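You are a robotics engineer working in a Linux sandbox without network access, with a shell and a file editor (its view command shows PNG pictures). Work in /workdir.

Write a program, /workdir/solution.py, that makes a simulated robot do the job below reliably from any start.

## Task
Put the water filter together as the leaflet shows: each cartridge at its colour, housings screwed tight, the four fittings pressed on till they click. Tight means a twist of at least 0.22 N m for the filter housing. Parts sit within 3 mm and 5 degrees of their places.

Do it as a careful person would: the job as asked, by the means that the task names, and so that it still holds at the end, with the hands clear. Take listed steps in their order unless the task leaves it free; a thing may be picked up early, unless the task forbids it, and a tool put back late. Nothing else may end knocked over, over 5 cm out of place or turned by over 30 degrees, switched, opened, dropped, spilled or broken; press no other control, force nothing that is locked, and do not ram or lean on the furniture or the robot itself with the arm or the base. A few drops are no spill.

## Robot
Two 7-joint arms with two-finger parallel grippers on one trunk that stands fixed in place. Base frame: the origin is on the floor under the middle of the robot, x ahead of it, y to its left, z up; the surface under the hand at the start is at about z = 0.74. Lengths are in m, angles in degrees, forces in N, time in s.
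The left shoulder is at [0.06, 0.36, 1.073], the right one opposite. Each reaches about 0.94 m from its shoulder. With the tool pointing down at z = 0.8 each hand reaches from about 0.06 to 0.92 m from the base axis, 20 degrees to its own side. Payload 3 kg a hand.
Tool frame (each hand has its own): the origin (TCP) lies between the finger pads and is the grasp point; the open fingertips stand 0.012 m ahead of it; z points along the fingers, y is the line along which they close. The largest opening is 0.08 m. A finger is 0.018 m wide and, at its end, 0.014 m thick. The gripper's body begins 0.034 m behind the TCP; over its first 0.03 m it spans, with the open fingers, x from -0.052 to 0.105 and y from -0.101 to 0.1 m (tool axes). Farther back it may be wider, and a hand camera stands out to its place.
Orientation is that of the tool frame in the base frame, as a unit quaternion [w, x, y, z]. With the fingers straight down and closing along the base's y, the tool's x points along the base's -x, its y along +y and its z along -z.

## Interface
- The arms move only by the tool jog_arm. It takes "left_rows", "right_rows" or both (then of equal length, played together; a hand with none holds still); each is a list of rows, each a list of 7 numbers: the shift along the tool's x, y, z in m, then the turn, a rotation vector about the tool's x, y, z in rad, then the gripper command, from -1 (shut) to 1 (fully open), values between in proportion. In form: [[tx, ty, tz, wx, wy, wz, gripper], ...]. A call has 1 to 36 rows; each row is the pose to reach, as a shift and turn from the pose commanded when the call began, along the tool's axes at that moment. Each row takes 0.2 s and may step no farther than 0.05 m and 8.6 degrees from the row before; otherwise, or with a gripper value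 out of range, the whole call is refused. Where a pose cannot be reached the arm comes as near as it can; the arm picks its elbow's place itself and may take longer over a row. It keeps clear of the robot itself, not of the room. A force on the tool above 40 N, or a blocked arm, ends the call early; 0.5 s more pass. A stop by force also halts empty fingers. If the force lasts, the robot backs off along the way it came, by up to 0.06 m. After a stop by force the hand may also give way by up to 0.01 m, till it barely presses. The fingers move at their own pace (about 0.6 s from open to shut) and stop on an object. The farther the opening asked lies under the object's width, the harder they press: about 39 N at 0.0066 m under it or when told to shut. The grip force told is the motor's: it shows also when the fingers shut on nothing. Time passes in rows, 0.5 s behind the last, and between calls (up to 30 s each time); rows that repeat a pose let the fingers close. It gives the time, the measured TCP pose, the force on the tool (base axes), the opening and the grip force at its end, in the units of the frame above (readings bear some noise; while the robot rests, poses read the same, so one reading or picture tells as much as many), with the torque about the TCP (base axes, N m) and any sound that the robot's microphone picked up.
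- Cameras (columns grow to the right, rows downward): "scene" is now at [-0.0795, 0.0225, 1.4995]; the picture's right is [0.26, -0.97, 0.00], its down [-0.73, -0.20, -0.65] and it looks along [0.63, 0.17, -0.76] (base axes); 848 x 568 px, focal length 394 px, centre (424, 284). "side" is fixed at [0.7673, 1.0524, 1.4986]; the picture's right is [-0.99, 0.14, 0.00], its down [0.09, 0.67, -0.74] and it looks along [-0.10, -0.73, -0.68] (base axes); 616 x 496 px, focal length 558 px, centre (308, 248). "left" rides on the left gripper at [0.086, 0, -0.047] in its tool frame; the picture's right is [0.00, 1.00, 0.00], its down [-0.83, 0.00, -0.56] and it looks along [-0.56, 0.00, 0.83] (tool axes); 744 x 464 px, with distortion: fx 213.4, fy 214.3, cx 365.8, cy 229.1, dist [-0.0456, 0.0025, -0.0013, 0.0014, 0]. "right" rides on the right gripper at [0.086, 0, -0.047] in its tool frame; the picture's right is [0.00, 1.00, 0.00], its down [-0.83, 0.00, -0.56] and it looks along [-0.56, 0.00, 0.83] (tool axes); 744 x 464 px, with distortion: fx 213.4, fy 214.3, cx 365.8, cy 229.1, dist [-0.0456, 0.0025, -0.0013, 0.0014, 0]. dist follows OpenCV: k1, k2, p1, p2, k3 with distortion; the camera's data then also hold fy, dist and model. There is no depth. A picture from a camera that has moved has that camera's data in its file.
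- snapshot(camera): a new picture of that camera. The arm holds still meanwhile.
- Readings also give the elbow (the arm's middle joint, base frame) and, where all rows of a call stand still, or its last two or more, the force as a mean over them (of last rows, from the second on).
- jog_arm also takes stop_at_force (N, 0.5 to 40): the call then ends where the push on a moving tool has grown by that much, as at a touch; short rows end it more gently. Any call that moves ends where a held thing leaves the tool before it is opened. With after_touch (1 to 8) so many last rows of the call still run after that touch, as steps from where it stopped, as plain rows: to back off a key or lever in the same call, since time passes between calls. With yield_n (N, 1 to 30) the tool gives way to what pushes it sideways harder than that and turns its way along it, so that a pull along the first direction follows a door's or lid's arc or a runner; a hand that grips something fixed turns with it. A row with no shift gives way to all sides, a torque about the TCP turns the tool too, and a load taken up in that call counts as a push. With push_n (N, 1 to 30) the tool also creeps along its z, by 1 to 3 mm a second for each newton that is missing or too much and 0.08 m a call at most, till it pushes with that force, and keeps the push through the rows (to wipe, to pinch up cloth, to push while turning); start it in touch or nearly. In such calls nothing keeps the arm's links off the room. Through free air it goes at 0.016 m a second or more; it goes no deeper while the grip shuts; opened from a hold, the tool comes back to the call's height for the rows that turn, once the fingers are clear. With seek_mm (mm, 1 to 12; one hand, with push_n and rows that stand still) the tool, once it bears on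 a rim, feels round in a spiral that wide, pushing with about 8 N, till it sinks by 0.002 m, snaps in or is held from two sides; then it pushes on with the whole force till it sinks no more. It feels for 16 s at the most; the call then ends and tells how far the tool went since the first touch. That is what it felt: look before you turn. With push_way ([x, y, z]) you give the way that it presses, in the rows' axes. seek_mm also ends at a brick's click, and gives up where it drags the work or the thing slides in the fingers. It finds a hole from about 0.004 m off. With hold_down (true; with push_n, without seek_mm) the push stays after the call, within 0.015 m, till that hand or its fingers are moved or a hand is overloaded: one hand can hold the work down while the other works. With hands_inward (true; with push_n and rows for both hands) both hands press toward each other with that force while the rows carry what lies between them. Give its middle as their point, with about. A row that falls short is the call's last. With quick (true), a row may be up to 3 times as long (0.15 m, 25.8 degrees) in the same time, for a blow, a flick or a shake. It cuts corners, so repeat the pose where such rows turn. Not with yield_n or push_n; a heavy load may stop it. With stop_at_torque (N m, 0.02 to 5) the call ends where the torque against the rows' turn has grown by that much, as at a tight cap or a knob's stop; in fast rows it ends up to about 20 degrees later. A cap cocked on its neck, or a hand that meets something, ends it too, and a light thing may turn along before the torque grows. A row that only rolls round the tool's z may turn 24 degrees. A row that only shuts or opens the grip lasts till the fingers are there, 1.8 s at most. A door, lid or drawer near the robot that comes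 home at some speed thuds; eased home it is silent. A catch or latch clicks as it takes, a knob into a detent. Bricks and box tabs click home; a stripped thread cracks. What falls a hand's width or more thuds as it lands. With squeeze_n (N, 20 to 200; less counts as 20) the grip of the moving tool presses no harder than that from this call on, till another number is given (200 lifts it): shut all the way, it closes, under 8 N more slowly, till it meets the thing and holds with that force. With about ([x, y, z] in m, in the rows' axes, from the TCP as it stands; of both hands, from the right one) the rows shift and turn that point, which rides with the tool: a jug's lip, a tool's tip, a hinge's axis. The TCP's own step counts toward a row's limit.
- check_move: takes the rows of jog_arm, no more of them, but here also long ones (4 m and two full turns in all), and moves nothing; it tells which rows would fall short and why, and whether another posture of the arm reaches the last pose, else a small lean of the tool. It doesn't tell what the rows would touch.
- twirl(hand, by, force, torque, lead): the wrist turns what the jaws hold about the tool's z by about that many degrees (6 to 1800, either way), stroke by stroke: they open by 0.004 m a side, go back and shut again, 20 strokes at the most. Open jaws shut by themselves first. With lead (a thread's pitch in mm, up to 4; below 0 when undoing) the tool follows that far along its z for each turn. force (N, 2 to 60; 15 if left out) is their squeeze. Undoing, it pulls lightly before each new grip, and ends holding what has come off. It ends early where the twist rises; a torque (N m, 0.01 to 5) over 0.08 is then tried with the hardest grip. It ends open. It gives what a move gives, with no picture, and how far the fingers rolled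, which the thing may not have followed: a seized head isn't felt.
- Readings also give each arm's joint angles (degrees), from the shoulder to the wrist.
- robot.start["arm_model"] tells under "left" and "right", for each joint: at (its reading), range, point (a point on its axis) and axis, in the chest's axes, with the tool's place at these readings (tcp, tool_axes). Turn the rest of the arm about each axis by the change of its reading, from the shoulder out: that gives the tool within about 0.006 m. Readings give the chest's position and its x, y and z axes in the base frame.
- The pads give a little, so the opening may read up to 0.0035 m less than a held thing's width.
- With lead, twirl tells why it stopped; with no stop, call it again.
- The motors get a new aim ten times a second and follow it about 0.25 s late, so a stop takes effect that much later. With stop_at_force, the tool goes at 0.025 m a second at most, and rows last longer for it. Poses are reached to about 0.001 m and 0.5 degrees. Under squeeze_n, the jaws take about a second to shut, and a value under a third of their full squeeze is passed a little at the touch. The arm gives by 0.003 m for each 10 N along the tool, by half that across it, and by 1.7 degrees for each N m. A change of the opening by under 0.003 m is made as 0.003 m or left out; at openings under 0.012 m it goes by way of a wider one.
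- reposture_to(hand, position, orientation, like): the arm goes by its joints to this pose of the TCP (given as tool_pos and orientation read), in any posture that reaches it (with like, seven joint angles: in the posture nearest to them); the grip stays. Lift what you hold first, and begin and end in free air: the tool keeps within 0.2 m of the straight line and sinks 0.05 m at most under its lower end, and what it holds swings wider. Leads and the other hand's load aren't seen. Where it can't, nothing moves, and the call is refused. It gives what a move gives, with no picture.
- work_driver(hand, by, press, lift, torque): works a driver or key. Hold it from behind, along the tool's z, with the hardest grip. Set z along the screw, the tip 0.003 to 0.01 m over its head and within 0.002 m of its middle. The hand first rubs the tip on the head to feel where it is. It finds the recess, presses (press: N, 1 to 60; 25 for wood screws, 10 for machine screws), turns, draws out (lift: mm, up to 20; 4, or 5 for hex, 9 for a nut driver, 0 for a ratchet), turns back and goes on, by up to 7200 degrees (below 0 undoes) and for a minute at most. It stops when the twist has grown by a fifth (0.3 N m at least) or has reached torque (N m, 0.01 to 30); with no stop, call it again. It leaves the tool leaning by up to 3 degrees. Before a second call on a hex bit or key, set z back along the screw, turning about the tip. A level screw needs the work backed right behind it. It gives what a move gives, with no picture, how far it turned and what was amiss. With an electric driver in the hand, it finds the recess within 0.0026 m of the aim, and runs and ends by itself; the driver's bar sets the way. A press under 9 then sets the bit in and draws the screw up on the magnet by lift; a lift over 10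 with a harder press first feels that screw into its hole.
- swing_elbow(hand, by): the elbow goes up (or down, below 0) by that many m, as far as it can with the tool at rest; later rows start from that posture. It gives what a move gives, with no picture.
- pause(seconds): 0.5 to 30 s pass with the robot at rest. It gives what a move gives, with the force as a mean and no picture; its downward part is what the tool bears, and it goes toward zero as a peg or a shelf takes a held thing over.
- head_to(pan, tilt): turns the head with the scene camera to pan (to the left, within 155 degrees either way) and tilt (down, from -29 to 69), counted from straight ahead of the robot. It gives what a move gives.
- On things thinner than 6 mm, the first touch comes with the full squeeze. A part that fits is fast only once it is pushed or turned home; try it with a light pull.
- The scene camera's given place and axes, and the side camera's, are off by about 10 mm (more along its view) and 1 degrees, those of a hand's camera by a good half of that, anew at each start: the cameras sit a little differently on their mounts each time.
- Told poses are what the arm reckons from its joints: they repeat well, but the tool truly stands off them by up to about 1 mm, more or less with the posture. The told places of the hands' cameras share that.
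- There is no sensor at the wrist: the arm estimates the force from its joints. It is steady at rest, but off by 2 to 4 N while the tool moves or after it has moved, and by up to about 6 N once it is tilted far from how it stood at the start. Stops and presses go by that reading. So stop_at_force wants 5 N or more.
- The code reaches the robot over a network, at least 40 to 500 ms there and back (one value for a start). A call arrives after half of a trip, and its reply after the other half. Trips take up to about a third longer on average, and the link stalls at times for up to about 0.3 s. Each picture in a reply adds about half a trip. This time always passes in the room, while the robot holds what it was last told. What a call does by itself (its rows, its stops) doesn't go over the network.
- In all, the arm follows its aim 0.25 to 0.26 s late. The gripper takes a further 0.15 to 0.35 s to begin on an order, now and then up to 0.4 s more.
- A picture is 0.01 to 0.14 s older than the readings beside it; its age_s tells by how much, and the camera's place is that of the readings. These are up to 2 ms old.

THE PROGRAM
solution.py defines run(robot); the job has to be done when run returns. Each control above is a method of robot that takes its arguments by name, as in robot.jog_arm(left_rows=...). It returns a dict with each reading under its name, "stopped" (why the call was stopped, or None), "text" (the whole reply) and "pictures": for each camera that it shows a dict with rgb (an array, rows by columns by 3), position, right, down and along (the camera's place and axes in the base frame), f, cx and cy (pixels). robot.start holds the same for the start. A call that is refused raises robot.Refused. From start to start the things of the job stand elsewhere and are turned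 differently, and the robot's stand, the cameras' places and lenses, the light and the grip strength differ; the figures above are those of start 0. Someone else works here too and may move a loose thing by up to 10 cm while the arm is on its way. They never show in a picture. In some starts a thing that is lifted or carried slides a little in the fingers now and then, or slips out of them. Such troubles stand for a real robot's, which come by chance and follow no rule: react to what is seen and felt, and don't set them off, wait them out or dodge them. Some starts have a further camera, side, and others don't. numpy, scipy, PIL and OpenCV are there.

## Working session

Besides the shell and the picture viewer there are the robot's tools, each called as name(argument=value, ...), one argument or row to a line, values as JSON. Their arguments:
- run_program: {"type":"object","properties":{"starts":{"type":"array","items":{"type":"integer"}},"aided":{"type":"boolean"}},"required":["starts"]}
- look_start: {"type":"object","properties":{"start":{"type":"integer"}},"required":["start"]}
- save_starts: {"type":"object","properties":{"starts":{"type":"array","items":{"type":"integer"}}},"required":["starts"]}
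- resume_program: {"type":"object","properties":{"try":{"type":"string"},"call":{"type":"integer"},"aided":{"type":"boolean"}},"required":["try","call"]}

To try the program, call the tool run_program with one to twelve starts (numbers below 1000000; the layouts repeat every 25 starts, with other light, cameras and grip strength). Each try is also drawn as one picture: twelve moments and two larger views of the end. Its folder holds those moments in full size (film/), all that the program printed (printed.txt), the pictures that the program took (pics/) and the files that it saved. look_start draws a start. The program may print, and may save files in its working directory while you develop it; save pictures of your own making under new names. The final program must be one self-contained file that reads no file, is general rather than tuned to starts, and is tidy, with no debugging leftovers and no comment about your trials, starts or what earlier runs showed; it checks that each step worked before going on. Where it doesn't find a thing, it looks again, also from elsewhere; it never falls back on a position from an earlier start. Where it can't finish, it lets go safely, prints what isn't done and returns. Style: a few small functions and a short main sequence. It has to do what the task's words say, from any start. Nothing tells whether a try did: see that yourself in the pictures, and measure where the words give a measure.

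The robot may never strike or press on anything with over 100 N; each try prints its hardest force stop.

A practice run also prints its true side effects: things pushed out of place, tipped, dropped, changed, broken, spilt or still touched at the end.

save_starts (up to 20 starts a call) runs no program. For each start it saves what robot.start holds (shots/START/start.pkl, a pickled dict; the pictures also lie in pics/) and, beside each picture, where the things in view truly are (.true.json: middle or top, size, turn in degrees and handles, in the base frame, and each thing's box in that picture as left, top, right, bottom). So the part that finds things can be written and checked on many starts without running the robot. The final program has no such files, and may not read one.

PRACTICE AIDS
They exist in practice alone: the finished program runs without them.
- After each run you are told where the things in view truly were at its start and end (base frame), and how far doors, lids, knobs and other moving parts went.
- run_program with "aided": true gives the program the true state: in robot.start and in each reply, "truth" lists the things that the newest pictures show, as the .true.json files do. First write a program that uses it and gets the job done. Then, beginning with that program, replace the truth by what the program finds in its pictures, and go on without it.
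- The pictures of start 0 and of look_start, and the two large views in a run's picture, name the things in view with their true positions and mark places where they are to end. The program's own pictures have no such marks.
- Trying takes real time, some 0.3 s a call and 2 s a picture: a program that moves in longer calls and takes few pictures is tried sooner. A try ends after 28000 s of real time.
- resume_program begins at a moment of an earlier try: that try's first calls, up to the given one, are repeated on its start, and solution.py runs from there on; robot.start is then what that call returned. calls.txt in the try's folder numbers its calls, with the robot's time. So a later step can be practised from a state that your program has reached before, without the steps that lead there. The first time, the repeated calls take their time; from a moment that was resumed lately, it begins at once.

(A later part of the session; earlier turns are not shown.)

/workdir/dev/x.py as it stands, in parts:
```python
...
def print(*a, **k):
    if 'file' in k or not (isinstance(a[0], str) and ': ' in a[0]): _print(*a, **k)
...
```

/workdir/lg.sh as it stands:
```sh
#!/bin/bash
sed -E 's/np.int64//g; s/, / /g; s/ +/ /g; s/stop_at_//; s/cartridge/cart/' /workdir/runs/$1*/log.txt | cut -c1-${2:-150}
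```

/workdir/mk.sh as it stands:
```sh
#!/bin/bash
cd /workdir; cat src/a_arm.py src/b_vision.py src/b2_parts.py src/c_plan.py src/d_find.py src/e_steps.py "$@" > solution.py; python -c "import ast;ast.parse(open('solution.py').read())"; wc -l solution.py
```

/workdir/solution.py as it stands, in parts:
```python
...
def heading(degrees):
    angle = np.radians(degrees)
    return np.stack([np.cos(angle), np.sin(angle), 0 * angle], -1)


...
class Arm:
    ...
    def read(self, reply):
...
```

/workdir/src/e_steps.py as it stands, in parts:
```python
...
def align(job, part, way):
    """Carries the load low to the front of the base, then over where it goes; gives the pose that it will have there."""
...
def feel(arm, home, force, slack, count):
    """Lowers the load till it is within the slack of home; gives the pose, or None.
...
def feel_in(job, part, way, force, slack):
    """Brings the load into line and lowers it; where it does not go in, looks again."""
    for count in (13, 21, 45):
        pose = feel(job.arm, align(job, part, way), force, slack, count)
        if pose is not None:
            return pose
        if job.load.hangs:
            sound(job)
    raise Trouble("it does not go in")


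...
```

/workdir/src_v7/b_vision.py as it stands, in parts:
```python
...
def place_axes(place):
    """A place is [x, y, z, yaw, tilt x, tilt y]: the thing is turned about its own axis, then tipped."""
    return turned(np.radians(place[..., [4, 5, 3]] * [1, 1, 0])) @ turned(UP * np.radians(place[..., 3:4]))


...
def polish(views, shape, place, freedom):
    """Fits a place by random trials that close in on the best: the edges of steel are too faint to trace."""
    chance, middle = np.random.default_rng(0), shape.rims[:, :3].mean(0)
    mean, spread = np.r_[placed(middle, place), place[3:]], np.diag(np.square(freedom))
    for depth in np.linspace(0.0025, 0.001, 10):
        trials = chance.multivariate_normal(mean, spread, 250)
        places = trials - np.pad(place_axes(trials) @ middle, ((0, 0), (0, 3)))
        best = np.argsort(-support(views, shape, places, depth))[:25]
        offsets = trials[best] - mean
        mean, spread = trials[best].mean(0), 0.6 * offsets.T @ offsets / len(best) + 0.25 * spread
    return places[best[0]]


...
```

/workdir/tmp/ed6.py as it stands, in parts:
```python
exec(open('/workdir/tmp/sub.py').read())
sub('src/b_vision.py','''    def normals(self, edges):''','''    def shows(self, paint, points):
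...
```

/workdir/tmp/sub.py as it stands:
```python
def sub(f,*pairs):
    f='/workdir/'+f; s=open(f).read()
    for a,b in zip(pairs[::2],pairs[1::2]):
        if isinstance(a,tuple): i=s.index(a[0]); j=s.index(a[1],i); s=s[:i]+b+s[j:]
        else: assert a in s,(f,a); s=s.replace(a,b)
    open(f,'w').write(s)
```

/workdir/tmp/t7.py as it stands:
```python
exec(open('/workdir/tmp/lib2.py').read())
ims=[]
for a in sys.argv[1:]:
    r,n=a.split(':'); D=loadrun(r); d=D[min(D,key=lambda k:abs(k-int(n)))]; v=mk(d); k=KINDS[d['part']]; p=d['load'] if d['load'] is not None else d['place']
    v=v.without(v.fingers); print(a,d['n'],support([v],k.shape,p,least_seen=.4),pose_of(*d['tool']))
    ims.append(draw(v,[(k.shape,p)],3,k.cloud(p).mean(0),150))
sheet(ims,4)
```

```bash
cd /workdir; ./lg.sh 055_start135 | awk '$1>=55 && $1<=135' | cut -c1-170; echo; ./lg.sh 055_start120 | awk '$1>=490 && $1<=630' | cut -c1-150 | grep -v "press 5" ; ./lg.sh 055_start120 | awk '$1>=490 && $1<=630' | grep "press 5" | awk '{printf "%s ", $6}'; echo; grep -h "!!" runs/055_start114/log.txt runs/055_start120/log.txt | grep -v "as much" | cut -c1-190
```

```text
 58 98 sight seal ok [0.4887 0.2626 0.7583 0 0 0] [0.73] 
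 60 100 sight seal ok [0.4898 0.2624 0.7583 0 0 0] [0.69] 
 65 108 taken 0.0044 0.0044 dz 1.4
 66 110 !! {} the held thing left the tool; the comman [] [0.554 0.312 0.809] [0.7 0.8 -0.1] 0.0
 66 110 TROUBLE <run_path>.Trouble: stopped in row 5 (left hand): the held thing left 
 72 116 base ok [0.6735 0.2945 0.774 46.2882] [0.61] 
 72 116 HUNT seal
 86 136 sight seal ok [0.5308 0.2748 0.7557 344 5 17] [0.71 0.65 0.68] 
 86 136 found [0.5308 0.2748 0.7557 344 5 17] 9s
 86 136 plan [0.0 0.0 0.0 0.025 0.011 0.005 0.0 0.0] pick [63.0 -3.0] False 1s
 90 147 sight seal ok [0.5311 0.2747 0.7557 344 5 17] [0.69] 
 92 149 sight seal ok [0.5308 0.2747 0.7557 344 5 17] [0.76] 
 97 158 taken 0.0048 0.0048 dz -3.0
 101 164 load SLID ([0.07] '') 0.0048 [0.7341 0.3618 0.7947 0 24 2]
 101 164 base SHIFTED [0.6735 0.2945 0.774 46.2882] [-0.01] 
 103 166 load SLID ([0.09] '') 0.0048 [0.7333 0.3594 0.8008 -0 34 2]
 103 166 base SHIFTED [0.6735 0.2945 0.774 46.2882] [-0.0] 
 105 169 load SLID ([0.23] '') 0.0048 [0.7349 0.3587 0.8027 0 39 -1]
 105 169 base SHIFTED [0.6735 0.2945 0.774 46.2882] [-0.01] 
 107 171 load ok ([0.63] '') 0.0048 
 107 171 base SHIFTED [0.6735 0.2945 0.774 46.2882] [-0.0] 
 109 173 load ok ([0.63] '') 0.0044 
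 109 173 base SHIFTED [0.6735 0.2945 0.774 46.2882] [-0.0] 
 109 173 TROUBLE <run_path>.Trouble: it does not come into line
 115 187 press 8 left 1.0
 121 196 base SHIFTED [0.6909 0.2678 0.774 36.1896] [0.5] 
 121 196 HUNT seal
 134 216 sight seal ok [0.5339 0.2741 0.7547 336 14 23] [0.71 0.72 0.7] 
 134 216 found [0.5339 0.2741 0.7547 336 14 23] 9s
 134 216 plan [0.0 15.0 -0.002 0.025 0.008 0.005 0.0 0.0] pick [16.0 -3.0] False 1s

 490 800 !! {'force': 33} the force on the tool changed by as much ['heard: snap'] [0.763 0.362 0.805] [0.0 0.7 3.9] 0.0281
 490 800 press 33 left -0.2
 492 802 ===== knob [-0.162 0.0238 0 0] [48.0 50.0 34.0]
 492 802 plan [0.0 -15.0 0.0 0.0 0.018 0.024 0.0 0.0] pick [-30.0 -15.0] False 1s
 496 811 sight knob ok [0.7179 0.5073 0.7485 0 0 0] [0.79] 
 498 812 sight knob ok [0.7180 0.5072 0.7485 0 0 0] [0.82] 
 503 820 taken 0.0236 0.0236 dz 0.4
 507 830 load ok ([0.66] '') 0.0236 
 507 830 base ok [0.6318 0.2717 0.774 41.2433] [0.81] 
 510 833 load ok ([0.5] '') 0.0236 
 510 833 base ok [0.6318 0.2718 0.774 41.2894] [0.75] 
 512 836 press 8 left 11.7
 549 887 felt NOTHING
 553 891 load ok ([0.7] '') 0.0236 
 553 891 base ok [0.6318 0.2716 0.774 41.3139] [0.83] 
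 556 894 load ok ([0.59] '') 0.0235 
 556 894 base ok [0.6318 0.2717 0.774 41.3085] [0.72] 
 558 898 press 8 left 11.8
 619 983 felt NOTHING
 623 987 load ok ([0.73] '') 0.0235 
 623 987 base ok [0.6317 0.2717 0.774 41.3113] [0.81] 
 626 990 load ok ([0.63] '') 0.0235 
 626 990 base ok [0.6317 0.2717 0.774 41.293] [0.72] 
 628 994 press 8 left 1.3
 629 997 !! {'force': 33} the force on the tool changed by as much ['heard: snap'] [0.494 0.182 0.792] [-1.4 3.2 3.8] 0.0235
 629 997 press 33 left -0.3
13.6 12.4 13.2 12.8 14.1 13.5 13.2 13.0 13.7 12.9 14.4 14.3 12.4 12.7 12.5 12.3 13.8 12.7 12.6 12.6 14.0 12.7 13.9 13.9 13.2 13.5 13.1 12.9 13.8 14.2 13.6 13.7 
  47   97   !! {'stop_at_force': 32} the force on the tool passed its limit a [] [0.624, 0.235, 0.802] [-1.2, 1.5, 2.2] 0.0425
  60  122   !! {'stop_at_force': 32} the force on the tool passed its limit a [] [0.624, 0.236, 0.791] [-3.3, 2.8, 3.8] 0.0505
  89  174   !! {'stop_at_force': 32} the force on the tool passed its limit a [] [0.751, 0.356, 0.791] [-3.2, 1.3, 4.3] 0.0505
 118  222   !! {'stop_at_force': 32} the force on the tool passed its limit a [] [0.688, 0.295, 0.791] [-6.6, 0.4, 4.7] 0.0503
  48   84   !! {'stop_at_force': 32} the force on the tool passed its limit a [] [0.593, 0.21, 0.802] [-0.8, 0.5, 0.0] 0.0417
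  52   92   !! {'stop_at_force': 32} the force on the tool passed its limit a [] [0.594, 0.21, 0.79] [-2.6, -0.1, 5.0] 0.0507
  81  134   !! {'stop_at_force': 32} the force on the tool passed its limit a [] [0.727, 0.326, 0.79] [-0.1, 2.6, 2.8] 0.0505
 111  176   !! {'stop_at_force': 32} the force on the tool passed its limit a [] [0.66, 0.268, 0.79] [-2.0, 0.8, 5.7] 0.0503
 135  209   !! {'stop_at_force': 32} the force on the tool passed its limit a [] [0.727, 0.324, 0.848] [-2.2, 0.4, 3.8] 0.0367
```

```bash
cd /workdir; for r in runs/055_start* runs/054_start* runs/052_start*; do echo -n "$(basename $r): "; grep -h "passed its limit" $r/log.txt | awk -F'[][]' '{n=split($4,a,", "); printf "%s ", a[3]}'; echo; done; ./lg.sh 055_start114 | awk '$1>=40 && $1<=62' | cut -c1-150;  ./lg.sh 055_start120 | awk '$1>=40 && $1<=56' | cut -c1-150; python tmp/t7.py 055_start120:507 055_start120:510 055_start120:556 055_start120:626
```

```text
055_start114: 0.802 0.791 0.791 0.791 
055_start115: 0.802 0.791 0.802 0.79 0.791 0.848 
055_start116: 0.79 0.79 0.847 
055_start117: 0.791 0.791 
055_start118: 0.79 0.791 0.791 
055_start119: 0.792 0.791 
055_start120: 0.802 0.79 0.79 0.79 0.848 
055_start121: 0.791 0.791 0.848 
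055_start123: 0.791 0.791 0.791 0.848 0.86 
055_start124: 0.791 0.791 0.791 0.846 
055_start135: 0.792 
054_start110: 0.791 0.791 0.791 0.861 
054_start111: 0.791 0.79 0.79 0.87 
054_start112: 0.791 0.791 0.791 
054_start113: 0.792 0.792 0.792 0.838 
052_start100: 0.79 0.79 0.846 
052_start101: 0.791 0.791 0.791 0.848 
052_start102: 0.791 0.791 0.802 0.79 0.848 
052_start103: 0.791 0.802 0.791 
052_start104: 0.804 0.792 
052_start105: 0.79 0.791 0.791 
052_start106: 0.79 0.79 0.789 0.848 
052_start107: 0.791 0.803 0.792 0.792 0.869 
052_start108: 0.791 0.791 0.791 0.831 
052_start109: 0.791 0.791 0.79 
052_start90: 0.791 0.792 0.791 0.847 
052_start93: 0.791 0.793 0.791 0.848 
 44 90 base ok [0.6857 0.296 0.774 43.2983] [0.67] 
 44 90 ring [1.0 0.2 12.8] [-3.0 1.0] 
 47 97 !! {'force': 32} the force on the tool passed its limit a [] [0.624 0.235 0.802] [-1.2 1.5 2.2] 0.0425
 47 97 press 32 left 2.0
 50 103 press 32 left 10.8
 53 106 base ok [0.6862 0.2962 0.774 43.3904] [0.68] 
 53 106 ring [0.8 -0.8 0.6] [-0.0 1.0] 
 56 113 press 32 left 2.4
 60 122 !! {'force': 32} the force on the tool passed its limit a [] [0.624 0.236 0.791] [-3.3 2.8 3.8] 0.0505
 60 122 press 32 left 0.8
 40 72 load ok ([0.61] '') 0.0044 
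 40 72 base ok [0.6585 0.2674 0.774 41.1515] [0.69] 
 45 79 base ok [0.6584 0.2679 0.774 41.1437] [0.67] 
 45 79 ring [0.2 -1.2 14.1] [-1.0 0.0] 
 48 84 !! {'force': 32} the force on the tool passed its limit a [] [0.593 0.21 0.802] [-0.8 0.5 0.0] 0.0417
 48 84 press 32 left 1.6
 52 92 !! {'force': 32} the force on the tool passed its limit a [] [0.594 0.21 0.79] [-2.6 -0.1 5.0] 0.0507
 52 92 press 32 left -0.1
 55 94 base ok [0.6585 0.2682 0.774 41.1434] [0.65] 
 55 94 ring [0.7 -0.6 0.4] [-0.0 -0.0] 
 55 94 ===== seal [0.088 0 0.002 0] [34.0 41.0 33.0]
 55 94 plan [0.0 0.0 0.0 0.025 0.011 0.005 0.0 0.0] pick [-70.0 0.0] False 1s
055_start120:507 507 [0.8828] [   0.4599    0.2203    0.8673 -109.9639  -15.2662]
055_start120:510 510 [0.5773] [   0.4933    0.1815    0.8204 -110.1414  -14.8813]
055_start120:556 556 [0.7406] [   0.4938    0.1823    0.8199 -109.9746  -14.7916]
055_start120:626 626 [0.7801] [   0.4939    0.1818    0.8199 -109.7883  -15.084 ]
```

View /workdir/tmp/a.png

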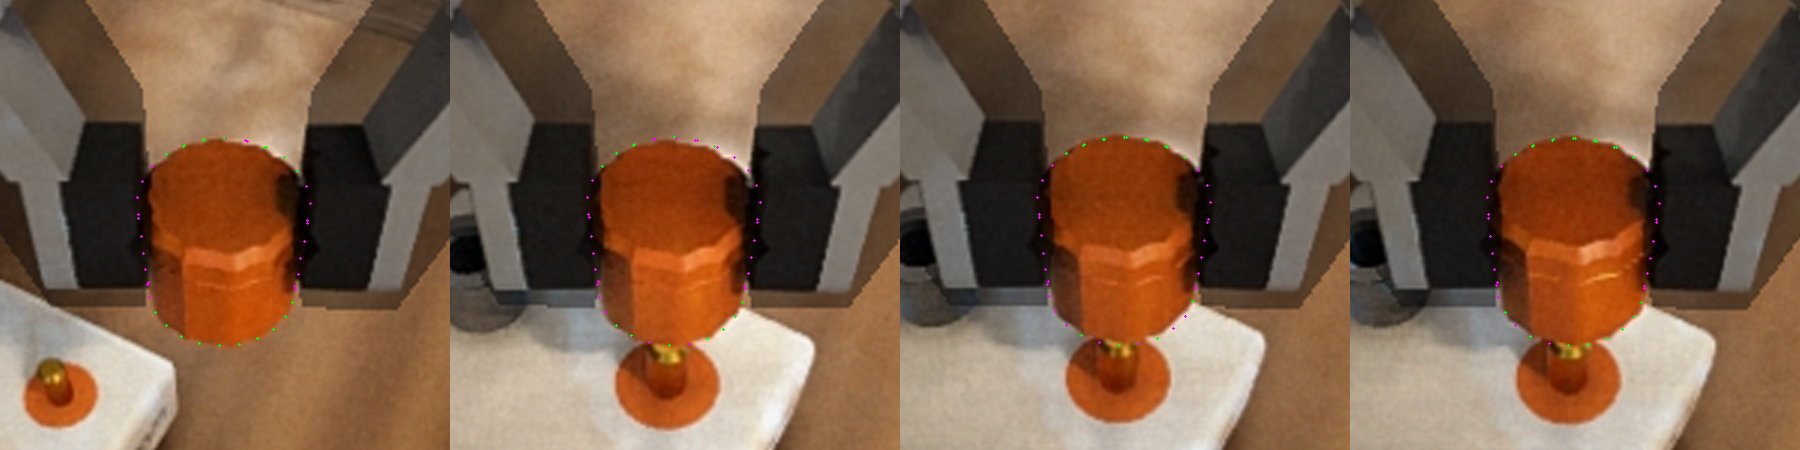

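```bash
cd /workdir; cp -r src src_v8; python - <<'E'
exec(open('tmp/sub.py').read())
sub('src/e_steps.py','''    for count in (13, 21, 45):
        pose = feel(job.arm, align(job, part, way), force, slack, count)
''','''    for count, shift in ((13, 0), (21, 0.001), (45, 0)):  # the second round feels between the spots of the first
        home = align(job, part, way)
        pose = feel(job.arm, home + [*shift * heading(home[3] + 41), 0, 0], force, slack, count)
''')
sub('src/b_vision.py','Fits a place by random trials that close in on the best','Fits a place by random guesses that close in on the best',
'''        trials = chance.multivariate_normal(mean, spread, 250)
        places = trials - np.pad(place_axes(trials) @ middle, ((0, 0), (0, 3)))
''','''        guesses = chance.multivariate_normal(mean, spread, 250)
        places = guesses - np.pad(place_axes(guesses) @ middle, ((0, 0), (0, 3)))
''','''        offsets = trials[best] - mean
        mean, spread = trials[best].mean(0)''','''        offsets = guesses[best] - mean
        mean, spread = guesses[best].mean(0)''')
E
./mk.sh; python tmp/chk.py; grep -n "trial\|open(\|pickle\|truth\|debug\|TODO\|print(" solution.py; awk 'length>135' solution.py | wc -l
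python - <<'E'
import ast,re,numpy as np
s=open('/workdir/solution.py').read(); t=ast.parse(s)
names=[n.name for n in ast.walk(t) if isinstance(n,(ast.FunctionDef,ast.ClassDef))]+[x.id for n in t.body if isinstance(n,ast.Assign) for tt in n.targets for x in ast.walk(tt) if isinstance(x,ast.Name)]
print('unused:',[n for n in names if len(re.findall(r'\b'+n+r'\b',s))<2])
exec(s); home=np.array([.5,.2,.8,-40,0.]); print(home + [*0.001 * heading(home[3] + 41), 0, 0], home + [*0 * heading(home[3] + 41), 0, 0])
E
```

```text
1705 solution.py
undefined set()
1668:            print(f"{part.kind.name}: {trouble}")
1703:        print(f"Stopped: {trouble}. Not done:", ", ".join(part.kind.name for part in job.parts if not part.done))
0
unused: []
[  0.50099985   0.20001745   0.8        -40.           0.        ] [  0.5   0.2   0.8 -40.    0. ]
```

run_program(
  starts=[125,126,127,128,129,130,131,132,133,134,136,137],
)

```text
start 125: the program ran to its end; ended at 1014 s after 565 calls; force stops 3, the hardest at 50 N; side effects: none; picture: runs/056_start125/film.png
truly, at the start (base frame, m): filter base middle [0.675, 0.276, 0.765], turned -139.0 degrees; housing seal middle [0.612, 0.443, 0.758], turned -133.0 degrees; sediment cartridge middle [0.839, 0.479, 0.785], turned -147.0 degrees; housing seal middle [0.558, 0.384, 0.758], turned -133.0 degrees; carbon cartridge middle [0.915, 0.525, 0.785], turned -112.0 degrees; housing seal middle [0.503, 0.326, 0.758], turned -133.0 degrees; mineral cartridge middle [0.89, 0.431, 0.785], turned -127.0 degrees; filter housing middle [0.52, 0.078, 0.794], turned -131.0 degrees; filter housing middle [0.423, 0.189, 0.794], turned -155.0 degrees; filter housing middle [0.355, 0.102, 0.794], turned -108.0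 degrees; spout middle [0.856, 0.651, 0.801], turned -144.0 degrees; tap knob middle [0.734, 0.538, 0.758], turned -144.0 degrees; inlet elbow middle [0.816, 0.605, 0.766], turned -144.0 degrees; drain stopper middle [0.775, 0.568, 0.762], turned -144.0 degrees; feeder leaflet middle [0.651, -0.015, 0.873], turned 45.0 degrees; seal board middle [0.558, 0.384, 0.749], turned -133.0 degrees
truly, at the end (base frame, m): filter base middle [0.648, 0.282, 0.765], turned -139.0 degrees; housing seal middle [0.652, 0.285, 0.776], turned -149.0 degrees; sediment cartridge middle [0.718, 0.343, 0.819], turned -176.0 degrees; housing seal middle [0.718, 0.343, 0.776], turned -111.0 degrees; carbon cartridge middle [0.652, 0.284, 0.819], turned 129.0 degrees; housing seal middle [0.586, 0.226, 0.776], turned -121.0 degrees; mineral cartridge middle [0.586, 0.227, 0.819], turned 163.0 degrees; filter housing middle [0.651, 0.285, 0.833], turned 12.0 degrees; filter housing middle [0.585, 0.226, 0.832], turned 38.0 degrees; filter housing middle [0.717, 0.343, 0.832], turned 106.0 degrees; spout middle [0.533, 0.173, 0.828], turned -138.0 degrees; tap knob middle [0.514, 0.195, 0.784], turned 140.0 degrees; inlet elbow middle [0.78, 0.377, 0.792], turned -138.0 degrees; drain stopper middle [0.754, 0.407, 0.788], turned 116.0 degrees; seal board middle [0.557, 0.384, 0.749], turned -132.0 degrees; fittings board middle [0.799, 0.586, 0.751], turned -144.0 degrees

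start 126: the program ran to its end; ended at 1073 s after 562 calls; force stops 3, the hardest at 51 N; side effects: none; picture: runs/056_start126/film.png
truly, at the start (base frame, m): filter base middle [0.658, 0.28, 0.765], turned -131.0 degrees; housing seal middle [0.626, 0.423, 0.758], turned -134.0 degrees; sediment cartridge middle [0.807, 0.481, 0.785], turned -161.0 degrees; housing seal middle [0.571, 0.365, 0.758], turned -134.0 degrees; carbon cartridge middle [0.918, 0.574, 0.785], turned -106.0 degrees; housing seal middle [0.515, 0.307, 0.758], turned -134.0 degrees; mineral cartridge middle [0.902, 0.47, 0.785], turned -106.0 degrees; filter housing middle [0.511, 0.077, 0.794], turned -149.0 degrees; filter housing middle [0.408, 0.236, 0.794], turned -133.0 degrees; filter housing middle [0.342, 0.107, 0.794], turned -103.0 degrees; spout middle [0.821, 0.646, 0.801], turned -133.0 degrees; tap knob middle [0.723, 0.512, 0.758], turned -133.0 degrees; inlet elbow middle [0.79, 0.593, 0.766], turned -133.0 degrees; drain stopper middle [0.757, 0.549, 0.762], turned -133.0 degrees; feeder leaflet middle [0.651, -0.015, 0.873], turned 45.0 degrees; seal board middle [0.571, 0.365, 0.749], turned -134.0 degrees
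truly, at the end (base frame, m): filter base middle [0.632, 0.285, 0.765], turned -131.0 degrees; housing seal middle [0.635, 0.288, 0.776], turned -144.0 degrees; sediment cartridge middle [0.693, 0.354, 0.819], turned -172.0 degrees; housing seal middle [0.693, 0.354, 0.776], turned -123.0 degrees; carbon cartridge middle [0.635, 0.288, 0.819], turned 153.0 degrees; housing seal middle [0.578, 0.221, 0.776], turned 178.0 degrees; mineral cartridge middle [0.578, 0.221, 0.819], turned -167.0 degrees; filter housing middle [0.634, 0.288, 0.832], turned -6.0 degrees; filter housing middle [0.577, 0.221, 0.832], turned 41.0 degrees; filter housing middle [0.692, 0.354, 0.832], turned 111.0 degrees; spout middle [0.532, 0.162, 0.828], turned -131.0 degrees; tap knob middle [0.51, 0.181, 0.784], turned 166.0 degrees; inlet elbow middle [0.75, 0.396, 0.792], turned -131.0 degrees; drain stopper middle [0.72, 0.423, 0.788], turned 127.0 degrees; seal board middle [0.572, 0.367, 0.749], turned -134.0 degrees; fittings board middle [0.777, 0.571, 0.751], turned -133.0 degrees

start 127: the program ran to its end; ended at 990 s after 591 calls; force stops 3, the hardest at 51 N; side effects: none; picture: runs/056_start127/film.png
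truly, at the start (base frame, m): filter base middle [0.672, 0.274, 0.765], turned -139.0 degrees; housing seal middle [0.614, 0.439, 0.758], turned -132.0 degrees; sediment cartridge middle [0.828, 0.501, 0.785], turned -135.0 degrees; housing seal middle [0.561, 0.379, 0.758], turned -132.0 degrees; carbon cartridge middle [0.908, 0.624, 0.785], turned -124.0 degrees; housing seal middle [0.509, 0.319, 0.758], turned -132.0 degrees; mineral cartridge middle [0.93, 0.473, 0.785], turned -141.0 degrees; filter housing middle [0.521, 0.065, 0.794], turned -145.0 degrees; filter housing middle [0.436, 0.178, 0.794], turned -140.0 degrees; filter housing middle [0.354, 0.132, 0.794], turned -107.0 degrees; spout middle [0.811, 0.614, 0.801], turned -134.0 degrees; tap knob middle [0.709, 0.483, 0.758], turned -134.0 degrees; inlet elbow middle [0.779, 0.562, 0.766], turned -134.0 degrees; drain stopper middle [0.744, 0.519, 0.762], turned -134.0 degrees; feeder leaflet middle [0.651, -0.015, 0.873], turned 45.0 degrees; seal board middle [0.562, 0.379, 0.749], turned -131.0 degrees
truly, at the end (base frame, m): filter base middle [0.645, 0.28, 0.765], turned -140.0 degrees; housing seal middle [0.649, 0.282, 0.776], turned -139.0 degrees; sediment cartridge middle [0.717, 0.339, 0.819], turned -50.0 degrees; housing seal middle [0.716, 0.339, 0.776], turned -110.0 degrees; carbon cartridge middle [0.649, 0.282, 0.819], turned 95.0 degrees; housing seal middle [0.582, 0.226, 0.776], turned -120.0 degrees; mineral cartridge middle [0.581, 0.227, 0.819], turned 148.0 degrees; filter housing middle [0.648, 0.282, 0.832], turned -13.0 degrees; filter housing middle [0.581, 0.226, 0.832], turned 81.0 degrees; filter housing middle [0.716, 0.339, 0.832], turned 99.0 degrees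; spout middle [0.527, 0.175, 0.828], turned -140.0 degrees; tap knob middle [0.509, 0.197, 0.784], turned 153.0 degrees; inlet elbow middle [0.78, 0.371, 0.792], turned -141.0 degrees; drain stopper middle [0.754, 0.402, 0.788], turned 114.0 degrees; seal board middle [0.563, 0.378, 0.749], turned -132.0 degrees; fittings board middle [0.765, 0.541, 0.751], turned -134.0 degrees
yellow cartridge: stopped in row 4 (left hand): the held thing left the tool; the commanded pose is now the measured one

start 128: the program ran to its end; ended at 1060 s after 557 calls; force stops 5, the hardest at 54 N; side effects: none; picture: runs/056_start128/film.png
truly, at the start (base frame, m): filter base middle [0.657, 0.292, 0.765], turned -137.0 degrees; housing seal middle [0.641, 0.465, 0.758], turned -129.0 degrees; sediment cartridge middle [0.825, 0.506, 0.785], turned -142.0 degrees; housing seal middle [0.591, 0.402, 0.758], turned -129.0 degrees; carbon cartridge middle [0.894, 0.563, 0.785], turned -148.0 degrees; housing seal middle [0.542, 0.34, 0.758], turned -129.0 degrees; mineral cartridge middle [0.942, 0.522, 0.785], turned -149.0 degrees; filter housing middle [0.513, 0.091, 0.794], turned -153.0 degrees; filter housing middle [0.424, 0.155, 0.794], turned -162.0 degrees; filter housing middle [0.441, 0.004, 0.794], turned -133.0 degrees; spout middle [0.792, 0.672, 0.801], turned -130.0 degrees; tap knob middle [0.702, 0.533, 0.758], turned -130.0 degrees; inlet elbow middle [0.764, 0.617, 0.766], turned -130.0 degrees; drain stopper middle [0.734, 0.571, 0.762], turned -130.0 degrees; feeder leaflet middle [0.651, -0.015, 0.873], turned 45.0 degrees; seal board middle [0.592, 0.402, 0.749], turned -128.0 degrees
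truly, at the end (base frame, m): filter base middle [0.631, 0.297, 0.765], turned -137.0 degrees; housing seal middle [0.634, 0.3, 0.776], turned -147.0 degrees; sediment cartridge middle [0.699, 0.361, 0.819], turned 178.0 degrees; housing seal middle [0.698, 0.361, 0.776], turned -156.0 degrees; carbon cartridge middle [0.634, 0.3, 0.819], turned 172.0 degrees; housing seal middle [0.571, 0.239, 0.776], turned -115.0 degrees; mineral cartridge middle [0.57, 0.241, 0.819], turned 111.0 degrees; filter housing middle [0.698, 0.36, 0.832], turned 40.0 degrees; filter housing middle [0.57, 0.24, 0.832], turned 22.0 degrees; filter housing middle [0.634, 0.3, 0.832], turned 104.0 degrees; spout middle [0.519, 0.185, 0.828], turned -137.0 degrees; tap knob middle [0.499, 0.206, 0.784], turned -123.0 degrees; inlet elbow middle [0.76, 0.397, 0.792], turned -137.0 degrees; drain stopper middle [0.732, 0.426, 0.788], turned 119.0 degrees; seal board middle [0.593, 0.401, 0.749], turned -129.0 degrees; fittings board middle [0.753, 0.595, 0.751], turned -130.0 degrees

start 129: the program ran to its end; ended at 1020 s after 571 calls; force stops 2, the hardest at 51 N; side effects: none; picture: runs/056_start129/film.png
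truly, at the start (base frame, m): filter base middle [0.655, 0.279, 0.765], turned -134.0 degrees; housing seal middle [0.595, 0.393, 0.758], turned -141.0 degrees; sediment cartridge middle [0.856, 0.453, 0.785], turned -137.0 degrees; housing seal middle [0.533, 0.342, 0.758], turned -141.0 degrees; carbon cartridge middle [0.936, 0.608, 0.785], turned -128.0 degrees; housing seal middle [0.472, 0.291, 0.758], turned -141.0 degrees; mineral cartridge middle [0.878, 0.513, 0.785], turned -124.0 degrees; filter housing middle [0.496, 0.091, 0.794], turned -142.0 degrees; filter housing middle [0.427, 0.203, 0.794], turned -110.0 degrees; filter housing middle [0.4, 0.005, 0.794], turned -140.0 degrees; spout middle [0.826, 0.679, 0.801], turned -137.0 degrees; tap knob middle [0.719, 0.552, 0.758], turned -137.0 degrees; inlet elbow middle [0.791, 0.628, 0.766], turned -137.0 degrees; drain stopper middle [0.755, 0.586, 0.762], turned -137.0 degrees; feeder leaflet middle [0.651, -0.015, 0.873], turned 45.0 degrees
truly, at the end (base frame, m): filter base middle [0.63, 0.282, 0.765], turned -134.0 degrees; housing seal middle [0.633, 0.285, 0.776], turned -148.0 degrees; sediment cartridge middle [0.695, 0.349, 0.819], turned 142.0 degrees; housing seal middle [0.695, 0.348, 0.776], turned -159.0 degrees; carbon cartridge middle [0.633, 0.285, 0.819], turned 123.0 degrees; housing seal middle [0.572, 0.222, 0.776], turned -118.0 degrees; mineral cartridge middle [0.572, 0.222, 0.819], turned 176.0 degrees; filter housing middle [0.694, 0.348, 0.832], turned 55.0 degrees; filter housing middle [0.571, 0.222, 0.832], turned 78.0 degrees; filter housing middle [0.632, 0.285, 0.832], turned -4.0 degrees; spout middle [0.523, 0.166, 0.828], turned -134.0 degrees; tap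 knob middle [0.502, 0.186, 0.784], turned 135.0 degrees; inlet elbow middle [0.754, 0.387, 0.792], turned -134.0 degrees; drain stopper middle [0.725, 0.415, 0.788], turned 124.0 degrees; seal board middle [0.535, 0.342, 0.749], turned -141.0 degrees; fittings board middle [0.777, 0.606, 0.751], turned -137.0 degrees

start 130: the program ran to its end; ended at 930 s after 554 calls; force stops 2, the hardest at 51 N; side effects: none; picture: runs/056_start130/film.png
truly, at the start (base frame, m): filter base middle [0.664, 0.286, 0.765], turned -139.0 degrees; housing seal middle [0.638, 0.451, 0.758], turned -132.0 degrees; sediment cartridge middle [0.776, 0.502, 0.785], turned -131.0 degrees; housing seal middle [0.585, 0.391, 0.758], turned -132.0 degrees; carbon cartridge middle [0.827, 0.557, 0.785], turned -149.0 degrees; housing seal middle [0.533, 0.33, 0.758], turned -132.0 degrees; mineral cartridge middle [0.911, 0.506, 0.785], turned -134.0 degrees; filter housing middle [0.51, 0.055, 0.794], turned -138.0 degrees; filter housing middle [0.45, 0.139, 0.794], turned -105.0 degrees; filter housing middle [0.369, 0.063, 0.794], turned -128.0 degrees; spout middle [0.793, 0.672, 0.801], turned -131.0 degrees; tap knob middle [0.699, 0.536, 0.758], turned -131.0 degrees; inlet elbow middle [0.764, 0.618, 0.766], turned -131.0 degrees; drain stopper middle [0.732, 0.573, 0.762], turned -131.0 degrees; seal board middle [0.586, 0.391, 0.749], turned -131.0 degrees; feeder leaflet middle [0.651, -0.015, 0.873], turned 45.0 degrees
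truly, at the end (base frame, m): filter base middle [0.636, 0.289, 0.765], turned -139.0 degrees; housing seal middle [0.64, 0.292, 0.776], turned -151.0 degrees; sediment cartridge middle [0.707, 0.349, 0.819], turned 169.0 degrees; housing seal middle [0.707, 0.349, 0.776], turned -99.0 degrees; carbon cartridge middle [0.641, 0.292, 0.819], turned -129.0 degrees; housing seal middle [0.574, 0.234, 0.776], turned -118.0 degrees; mineral cartridge middle [0.574, 0.234, 0.819], turned 116.0 degrees; filter housing middle [0.639, 0.292, 0.832], turned -4.0 degrees; filter housing middle [0.573, 0.234, 0.832], turned 100.0 degrees; filter housing middle [0.706, 0.349, 0.832], turned 66.0 degrees; spout middle [0.52, 0.182, 0.828], turned -139.0 degrees; tap knob middle [0.501, 0.204, 0.784], turned 148.0 degrees; inlet elbow middle [0.77, 0.382, 0.792], turned -139.0 degrees; drain stopper middle [0.743, 0.413, 0.788], turned 118.0 degrees; seal board middle [0.587, 0.392, 0.749], turned -131.0 degrees; fittings board middle [0.751, 0.596, 0.751], turned -131.0 degrees

start 131: the program ran to its end; ended at 1070 s after 628 calls; force stops 4, the hardest at 52 N; side effects: none; picture: runs/056_start131/film.png
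truly, at the start (base frame, m): filter base middle [0.696, 0.277, 0.765], turned -133.0 degrees; housing seal middle [0.59, 0.348, 0.758], turned -149.0 degrees; sediment cartridge middle [0.854, 0.451, 0.785], turned -139.0 degrees; housing seal middle [0.522, 0.306, 0.758], turned -149.0 degrees; carbon cartridge middle [0.919, 0.466, 0.785], turned -142.0 degrees; housing seal middle [0.454, 0.264, 0.758], turned -149.0 degrees; mineral cartridge middle [0.866, 0.541, 0.785], turned -127.0 degrees; filter housing middle [0.519, 0.075, 0.794], turned -131.0 degrees; filter housing middle [0.452, 0.119, 0.794], turned -129.0 degrees; filter housing middle [0.368, 0.182, 0.794], turned -120.0 degrees; spout middle [0.818, 0.676, 0.801], turned -125.0 degrees; tap knob middle [0.74, 0.529, 0.758], turned -125.0 degrees; inlet elbow middle [0.795, 0.619, 0.766], turned -125.0 degrees; drain stopper middle [0.768, 0.57, 0.762], turned -125.0 degrees; seal board middle [0.522, 0.306, 0.749], turned -148.0 degrees; feeder leaflet middle [0.651, -0.015, 0.873], turned 45.0 degrees
truly, at the end (base frame, m): filter base middle [0.673, 0.282, 0.765], turned -133.0 degrees; housing seal middle [0.676, 0.285, 0.776], turned -159.0 degrees; sediment cartridge middle [0.736, 0.35, 0.819], turned 142.0 degrees; housing seal middle [0.616, 0.221, 0.776], turned -178.0 degrees; carbon cartridge middle [0.676, 0.285, 0.819], turned -132.0 degrees; housing seal middle [0.736, 0.35, 0.776], turned 93.0 degrees; mineral cartridge middle [0.616, 0.221, 0.819], turned -166.0 degrees; filter housing middle [0.675, 0.285, 0.832], turned 16.0 degrees; filter housing middle [0.735, 0.35, 0.832], turned 66.0 degrees; filter housing middle [0.615, 0.221, 0.832], turned 76.0 degrees; spout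 middle [0.569, 0.163, 0.828], turned -133.0 degrees; tap knob middle [0.547, 0.183, 0.784], turned 154.0 degrees; inlet elbow middle [0.795, 0.389, 0.792], turned -132.0 degrees; drain stopper middle [0.765, 0.417, 0.788], turned 126.0 degrees; seal board middle [0.522, 0.306, 0.749], turned -148.0 degrees; fittings board middle [0.786, 0.596, 0.751], turned -125.0 degrees
seal: stopped in row 5 (left hand): the held thing left the tool; the commanded pose is now the measured one
seal: the fingers met something

start 132: the program ran to its end; ended at 1032 s after 539 calls; force stops 4, the hardest at 52 N; side effects: none; picture: runs/056_start132/film.png
truly, at the start (base frame, m): filter base middle [0.682, 0.284, 0.765], turned -142.0 degrees; housing seal middle [0.628, 0.427, 0.758], turned -135.0 degrees; sediment cartridge middle [0.806, 0.49, 0.785], turned -133.0 degrees; housing seal middle [0.572, 0.37, 0.758], turned -135.0 degrees; carbon cartridge middle [0.866, 0.558, 0.785], turned -156.0 degrees; housing seal middle [0.516, 0.313, 0.758], turned -135.0 degrees; mineral cartridge middle [0.893, 0.48, 0.785], turned -128.0 degrees; filter housing middle [0.536, 0.086, 0.794], turned -127.0 degrees; filter housing middle [0.416, 0.238, 0.794], turned -136.0 degrees; filter housing middle [0.358, 0.12, 0.794], turned -124.0 degrees; spout middle [0.771, 0.639, 0.801], turned -136.0 degrees; tap knob middle [0.665, 0.511, 0.758], turned -136.0 degrees; inlet elbow middle [0.737, 0.588, 0.766], turned -136.0 degrees; drain stopper middle [0.701, 0.546, 0.762], turned -136.0 degrees; feeder leaflet middle [0.651, -0.015, 0.873], turned 45.0 degrees; seal board middle [0.572, 0.37, 0.749], turned -135.0 degrees
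truly, at the end (base frame, m): filter base middle [0.655, 0.29, 0.765], turned -143.0 degrees; housing seal middle [0.659, 0.293, 0.776], turned -146.0 degrees; sediment cartridge middle [0.729, 0.345, 0.819], turned 176.0 degrees; housing seal middle [0.729, 0.345, 0.776], turned -118.0 degrees; carbon cartridge middle [0.659, 0.293, 0.819], turned -167.0 degrees; housing seal middle [0.589, 0.239, 0.776], turned 176.0 degrees; mineral cartridge middle [0.589, 0.239, 0.819], turned -148.0 degrees; filter housing middle [0.658, 0.292, 0.832], turned 5.0 degrees; filter housing middle [0.588, 0.239, 0.832], turned 36.0 degrees; filter housing middle [0.728, 0.345, 0.832], turned 79.0 degrees; spout middle [0.532, 0.19, 0.828], turned -143.0 degrees; tap knob middle [0.514, 0.214, 0.784], turned 144.0 degrees; inlet elbow middle [0.794, 0.374, 0.792], turned -143.0 degrees; drain stopper middle [0.77, 0.407, 0.788], turned 14.0 degrees; seal board middle [0.573, 0.371, 0.749], turned -134.0 degrees; fittings board middle [0.722, 0.567, 0.751], turned -136.0 degrees

start 133: the program ran to its end; ended at 927 s after 536 calls; force stops 4, the hardest at 67 N; side effects: none; picture: runs/056_start133/film.png
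truly, at the start (base frame, m): filter base middle [0.684, 0.287, 0.765], turned -127.0 degrees; housing seal middle [0.613, 0.435, 0.758], turned -132.0 degrees; sediment cartridge middle [0.839, 0.497, 0.785], turned -147.0 degrees; housing seal middle [0.56, 0.375, 0.758], turned -132.0 degrees; carbon cartridge middle [0.894, 0.454, 0.785], turned -136.0 degrees; housing seal middle [0.507, 0.315, 0.758], turned -132.0 degrees; mineral cartridge middle [0.945, 0.514, 0.785], turned -128.0 degrees; filter housing middle [0.511, 0.078, 0.794], turned -148.0 degrees; filter housing middle [0.434, 0.235, 0.794], turned -146.0 degrees; filter housing middle [0.365, 0.051, 0.794], turned -168.0 degrees; spout middle [0.818, 0.624, 0.801], turned -141.0 degrees; tap knob middle [0.702, 0.506, 0.758], turned -141.0 degrees; inlet elbow middle [0.78, 0.576, 0.766], turned -141.0 degrees; drain stopper middle [0.74, 0.537, 0.762], turned -141.0 degrees; seal board middle [0.56, 0.375, 0.749], turned -131.0 degrees; feeder leaflet middle [0.651, -0.015, 0.873], turned 45.0 degrees
truly, at the end (base frame, m): filter base middle [0.659, 0.294, 0.765], turned -126.0 degrees; housing seal middle [0.662, 0.297, 0.776], turned -139.0 degrees; sediment cartridge middle [0.713, 0.369, 0.819], turned -157.0 degrees; housing seal middle [0.713, 0.369, 0.776], turned -100.0 degrees; carbon cartridge middle [0.662, 0.297, 0.819], turned -133.0 degrees; housing seal middle [0.61, 0.226, 0.776], turned -100.0 degrees; mineral cartridge middle [0.61, 0.227, 0.819], turned 143.0 degrees; filter housing middle [0.712, 0.368, 0.832], turned 57.0 degrees; filter housing middle [0.609, 0.226, 0.832], turned 29.0 degrees; filter housing middle [0.661, 0.297, 0.832], turned 19.0 degrees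; spout middle [0.57, 0.163, 0.828], turned -126.0 degrees; tap knob middle [0.547, 0.18, 0.784], turned -141.0 degrees; inlet elbow middle [0.767, 0.416, 0.792], turned -127.0 degrees; drain stopper middle [0.734, 0.439, 0.788], turned 130.0 degrees; seal board middle [0.564, 0.376, 0.749], turned -131.0 degrees; fittings board middle [0.764, 0.556, 0.751], turned -141.0 degrees

start 134: the program ran to its end; ended at 958 s after 583 calls; force stops 3, the hardest at 51 N; side effects: none; picture: runs/056_start134/film.png
truly, at the start (base frame, m): filter base middle [0.699, 0.277, 0.765], turned -133.0 degrees; housing seal middle [0.666, 0.465, 0.758], turned -136.0 degrees; sediment cartridge middle [0.852, 0.515, 0.785], turned -132.0 degrees; housing seal middle [0.608, 0.409, 0.758], turned -136.0 degrees; carbon cartridge middle [0.93, 0.559, 0.785], turned -117.0 degrees; housing seal middle [0.551, 0.354, 0.758], turned -136.0 degrees; mineral cartridge middle [0.899, 0.465, 0.785], turned -124.0 degrees; filter housing middle [0.521, 0.091, 0.794], turned -146.0 degrees; filter housing middle [0.426, 0.156, 0.794], turned -139.0 degrees; filter housing middle [0.361, 0.048, 0.794], turned -121.0 degrees; spout middle [0.843, 0.66, 0.801], turned -137.0 degrees; tap knob middle [0.734, 0.534, 0.758], turned -137.0 degrees; inlet elbow middle [0.808, 0.609, 0.766], turned -137.0 degrees; drain stopper middle [0.771, 0.568, 0.762], turned -137.0 degrees; feeder leaflet middle [0.651, -0.015, 0.873], turned 45.0 degrees; seal board middle [0.609, 0.409, 0.749], turned -136.0 degrees
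truly, at the end (base frame, m): filter base middle [0.672, 0.279, 0.765], turned -133.0 degrees; housing seal middle [0.676, 0.281, 0.776], turned -153.0 degrees; sediment cartridge middle [0.736, 0.346, 0.819], turned -151.0 degrees; housing seal middle [0.736, 0.347, 0.776], turned -155.0 degrees; carbon cartridge middle [0.674, 0.281, 0.819], turned 142.0 degrees; housing seal middle [0.616, 0.217, 0.776], turned -176.0 degrees; mineral cartridge middle [0.616, 0.217, 0.819], turned 177.0 degrees; filter housing middle [0.735, 0.347, 0.832], turned 49.0 degrees; filter housing middle [0.615, 0.217, 0.832], turned 45.0 degrees; filter housing middle [0.675, 0.282, 0.832], turned 52.0 degrees; spout middle [0.569, 0.159, 0.828], turned -133.0 degrees; tap knob middle [0.548, 0.179, 0.784], turned 153.0 degrees; inlet elbow middle [0.794, 0.387, 0.792], turned -134.0 degrees; drain stopper middle [0.764, 0.414, 0.788], turned 130.0 degrees; seal board middle [0.609, 0.409, 0.749], turned -136.0 degrees; fittings board middle [0.792, 0.589, 0.751], turned -138.0 degrees

start 136: the program ran to its end; ended at 1010 s after 638 calls; force stops 4, the hardest at 49 N; side effects: none; picture: runs/056_start136/film.png
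truly, at the start (base frame, m): filter base middle [0.668, 0.288, 0.765], turned -131.0 degrees; housing seal middle [0.604, 0.438, 0.758], turned -126.0 degrees; sediment cartridge middle [0.837, 0.451, 0.785], turned -132.0 degrees; housing seal middle [0.558, 0.373, 0.758], turned -126.0 degrees; carbon cartridge middle [0.891, 0.635, 0.785], turned -144.0 degrees; housing seal middle [0.511, 0.308, 0.758], turned -126.0 degrees; mineral cartridge middle [0.886, 0.504, 0.785], turned -107.0 degrees; filter housing middle [0.515, 0.064, 0.794], turned -148.0 degrees; filter housing middle [0.426, 0.207, 0.794], turned -138.0 degrees; filter housing middle [0.364, 0.144, 0.794], turned -112.0 degrees; spout middle [0.8, 0.634, 0.801], turned -143.0 degrees; tap knob middle [0.68, 0.519, 0.758], turned -143.0 degrees; inlet elbow middle [0.76, 0.587, 0.766], turned -143.0 degrees; drain stopper middle [0.719, 0.549, 0.762], turned -143.0 degrees; feeder leaflet middle [0.651, -0.015, 0.873], turned 45.0 degrees; seal board middle [0.558, 0.373, 0.749], turned -125.0 degrees
truly, at the end (base frame, m): filter base middle [0.64, 0.292, 0.765], turned -131.0 degrees; housing seal middle [0.643, 0.295, 0.776], turned -135.0 degrees; sediment cartridge middle [0.701, 0.362, 0.819], turned 167.0 degrees; housing seal middle [0.701, 0.362, 0.776], turned -87.0 degrees; carbon cartridge middle [0.643, 0.295, 0.819], turned -164.0 degrees; housing seal middle [0.585, 0.229, 0.776], turned -116.0 degrees; mineral cartridge middle [0.586, 0.228, 0.819], turned -177.0 degrees; filter housing middle [0.643, 0.295, 0.832], turned -20.0 degrees; filter housing middle [0.585, 0.229, 0.832], turned 77.0 degrees; filter housing middle [0.7, 0.362, 0.832], turned 90.0 degrees;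 spout middle [0.54, 0.17, 0.828], turned -131.0 degrees; tap knob middle [0.518, 0.189, 0.784], turned 152.0 degrees; inlet elbow middle [0.759, 0.404, 0.792], turned -132.0 degrees; drain stopper middle [0.728, 0.431, 0.788], turned 127.0 degrees; seal board middle [0.558, 0.373, 0.749], turned -126.0 degrees; fittings board middle [0.743, 0.566, 0.751], turned -143.0 degrees
housing: the grip missed

start 137: the program ran to its end; ended at 993 s after 432 calls; force stops 3, the hardest at 54 N; side effects: none; picture: runs/056_start137/film.png
truly, at the start (base frame, m): filter base middle [0.659, 0.297, 0.765], turned -133.0 degrees; housing seal middle [0.561, 0.405, 0.758], turned -132.0 degrees; sediment cartridge middle [0.805, 0.466, 0.785], turned -133.0 degrees; housing seal middle [0.508, 0.345, 0.758], turned -132.0 degrees; carbon cartridge middle [0.888, 0.516, 0.785], turned -158.0 degrees; housing seal middle [0.456, 0.284, 0.758], turned -132.0 degrees; mineral cartridge middle [0.865, 0.441, 0.785], turned -156.0 degrees; filter housing middle [0.518, 0.075, 0.794], turned -124.0 degrees; filter housing middle [0.393, 0.161, 0.794], turned -144.0 degrees; filter housing middle [0.389, 0.051, 0.794], turned -139.0 degrees; spout middle [0.795, 0.633, 0.801], turned -132.0 degrees; tap knob middle [0.7, 0.497, 0.758], turned -132.0 degrees; inlet elbow middle [0.765, 0.579, 0.766], turned -132.0 degrees; drain stopper middle [0.733, 0.534, 0.762], turned -132.0 degrees; feeder leaflet middle [0.651, -0.015, 0.873], turned 45.0 degrees; seal board middle [0.508, 0.345, 0.749], turned -131.0 degrees
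truly, at the end (base frame, m): filter base middle [0.659, 0.297, 0.765], turned -133.0 degrees; housing seal middle [0.663, 0.3, 0.776], turned -144.0 degrees; sediment cartridge middle [0.723, 0.364, 0.819], turned -153.0 degrees; housing seal middle [0.603, 0.236, 0.776], turned -121.0 degrees; carbon cartridge middle [0.888, 0.516, 0.785], turned -158.0 degrees; housing seal middle [0.723, 0.364, 0.776], turned -71.0 degrees; mineral cartridge middle [0.923, 0.476, 0.759], turned 120.0 degrees; filter housing middle [0.518, 0.075, 0.794], turned -124.0 degrees; filter housing middle [0.393, 0.161, 0.794], turned -144.0 degrees; filter housing middle [0.389, 0.051, 0.794], turned -139.0 degrees; spout middle [0.795, 0.633, 0.801], turned -132.0 degrees; tap knob middle [0.7, 0.497, 0.758], turned -132.0 degrees; inlet elbow middle [0.765, 0.579, 0.766], turned -132.0 degrees; drain stopper middle [0.733, 0.534, 0.762], turned -132.0 degrees; seal board middle [0.509, 0.345, 0.749], turned -131.0 degrees; fittings board middle [0.753, 0.557, 0.751], turned -132.0 degrees
green cartridge: stopped in row 3 (left hand): the held thing left the tool; the commanded pose is now the measured one
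green cartridge: the fingertips find no room
green cartridge: the fingertips find no room
green cartridge: the fingertips find no room
green cartridge: the fingertips find no room
green cartridge: the fingertips find no room
green cartridge: the fingertips find no room
green cartridge: the fingertips find no room
green cartridge: the fingertips find no room
green cartridge: the fingertips find no room
green cartridge: the fingertips find no room
green cartridge: the fingertips find no room
green cartridge: the fingertips find no room
green cartridge: the fingertips find no room
green cartridge: the fingertips find no room
green cartridge: the fingertips find no room
Stopped: the green cartridge could not be fitted. Not done: green cartridge, black cartridge, housing, housing, housing, stopper, elbow, knob, spout
```

```bash
cd /workdir; cp solution.py solution_056.py; cp -r src src_v9; cmp solution.py runs/056_start137/solution.py && echo same; ls runs/056_start137/pics | tail -8; ls runs/056_start137/film
```

```text
same
465_left.json
465_left.png
469_left.json
469_left.png
474_left.json
474_left.png
480_left.json
480_left.png
00_0s.png
01_28s.png
02_75s.png
03_99s.png
04_141s.png
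05_180s.png
06_253s.png
07_347s.png
08_496s.png
09_691s.png
10_934s.png
11_993s.png
```

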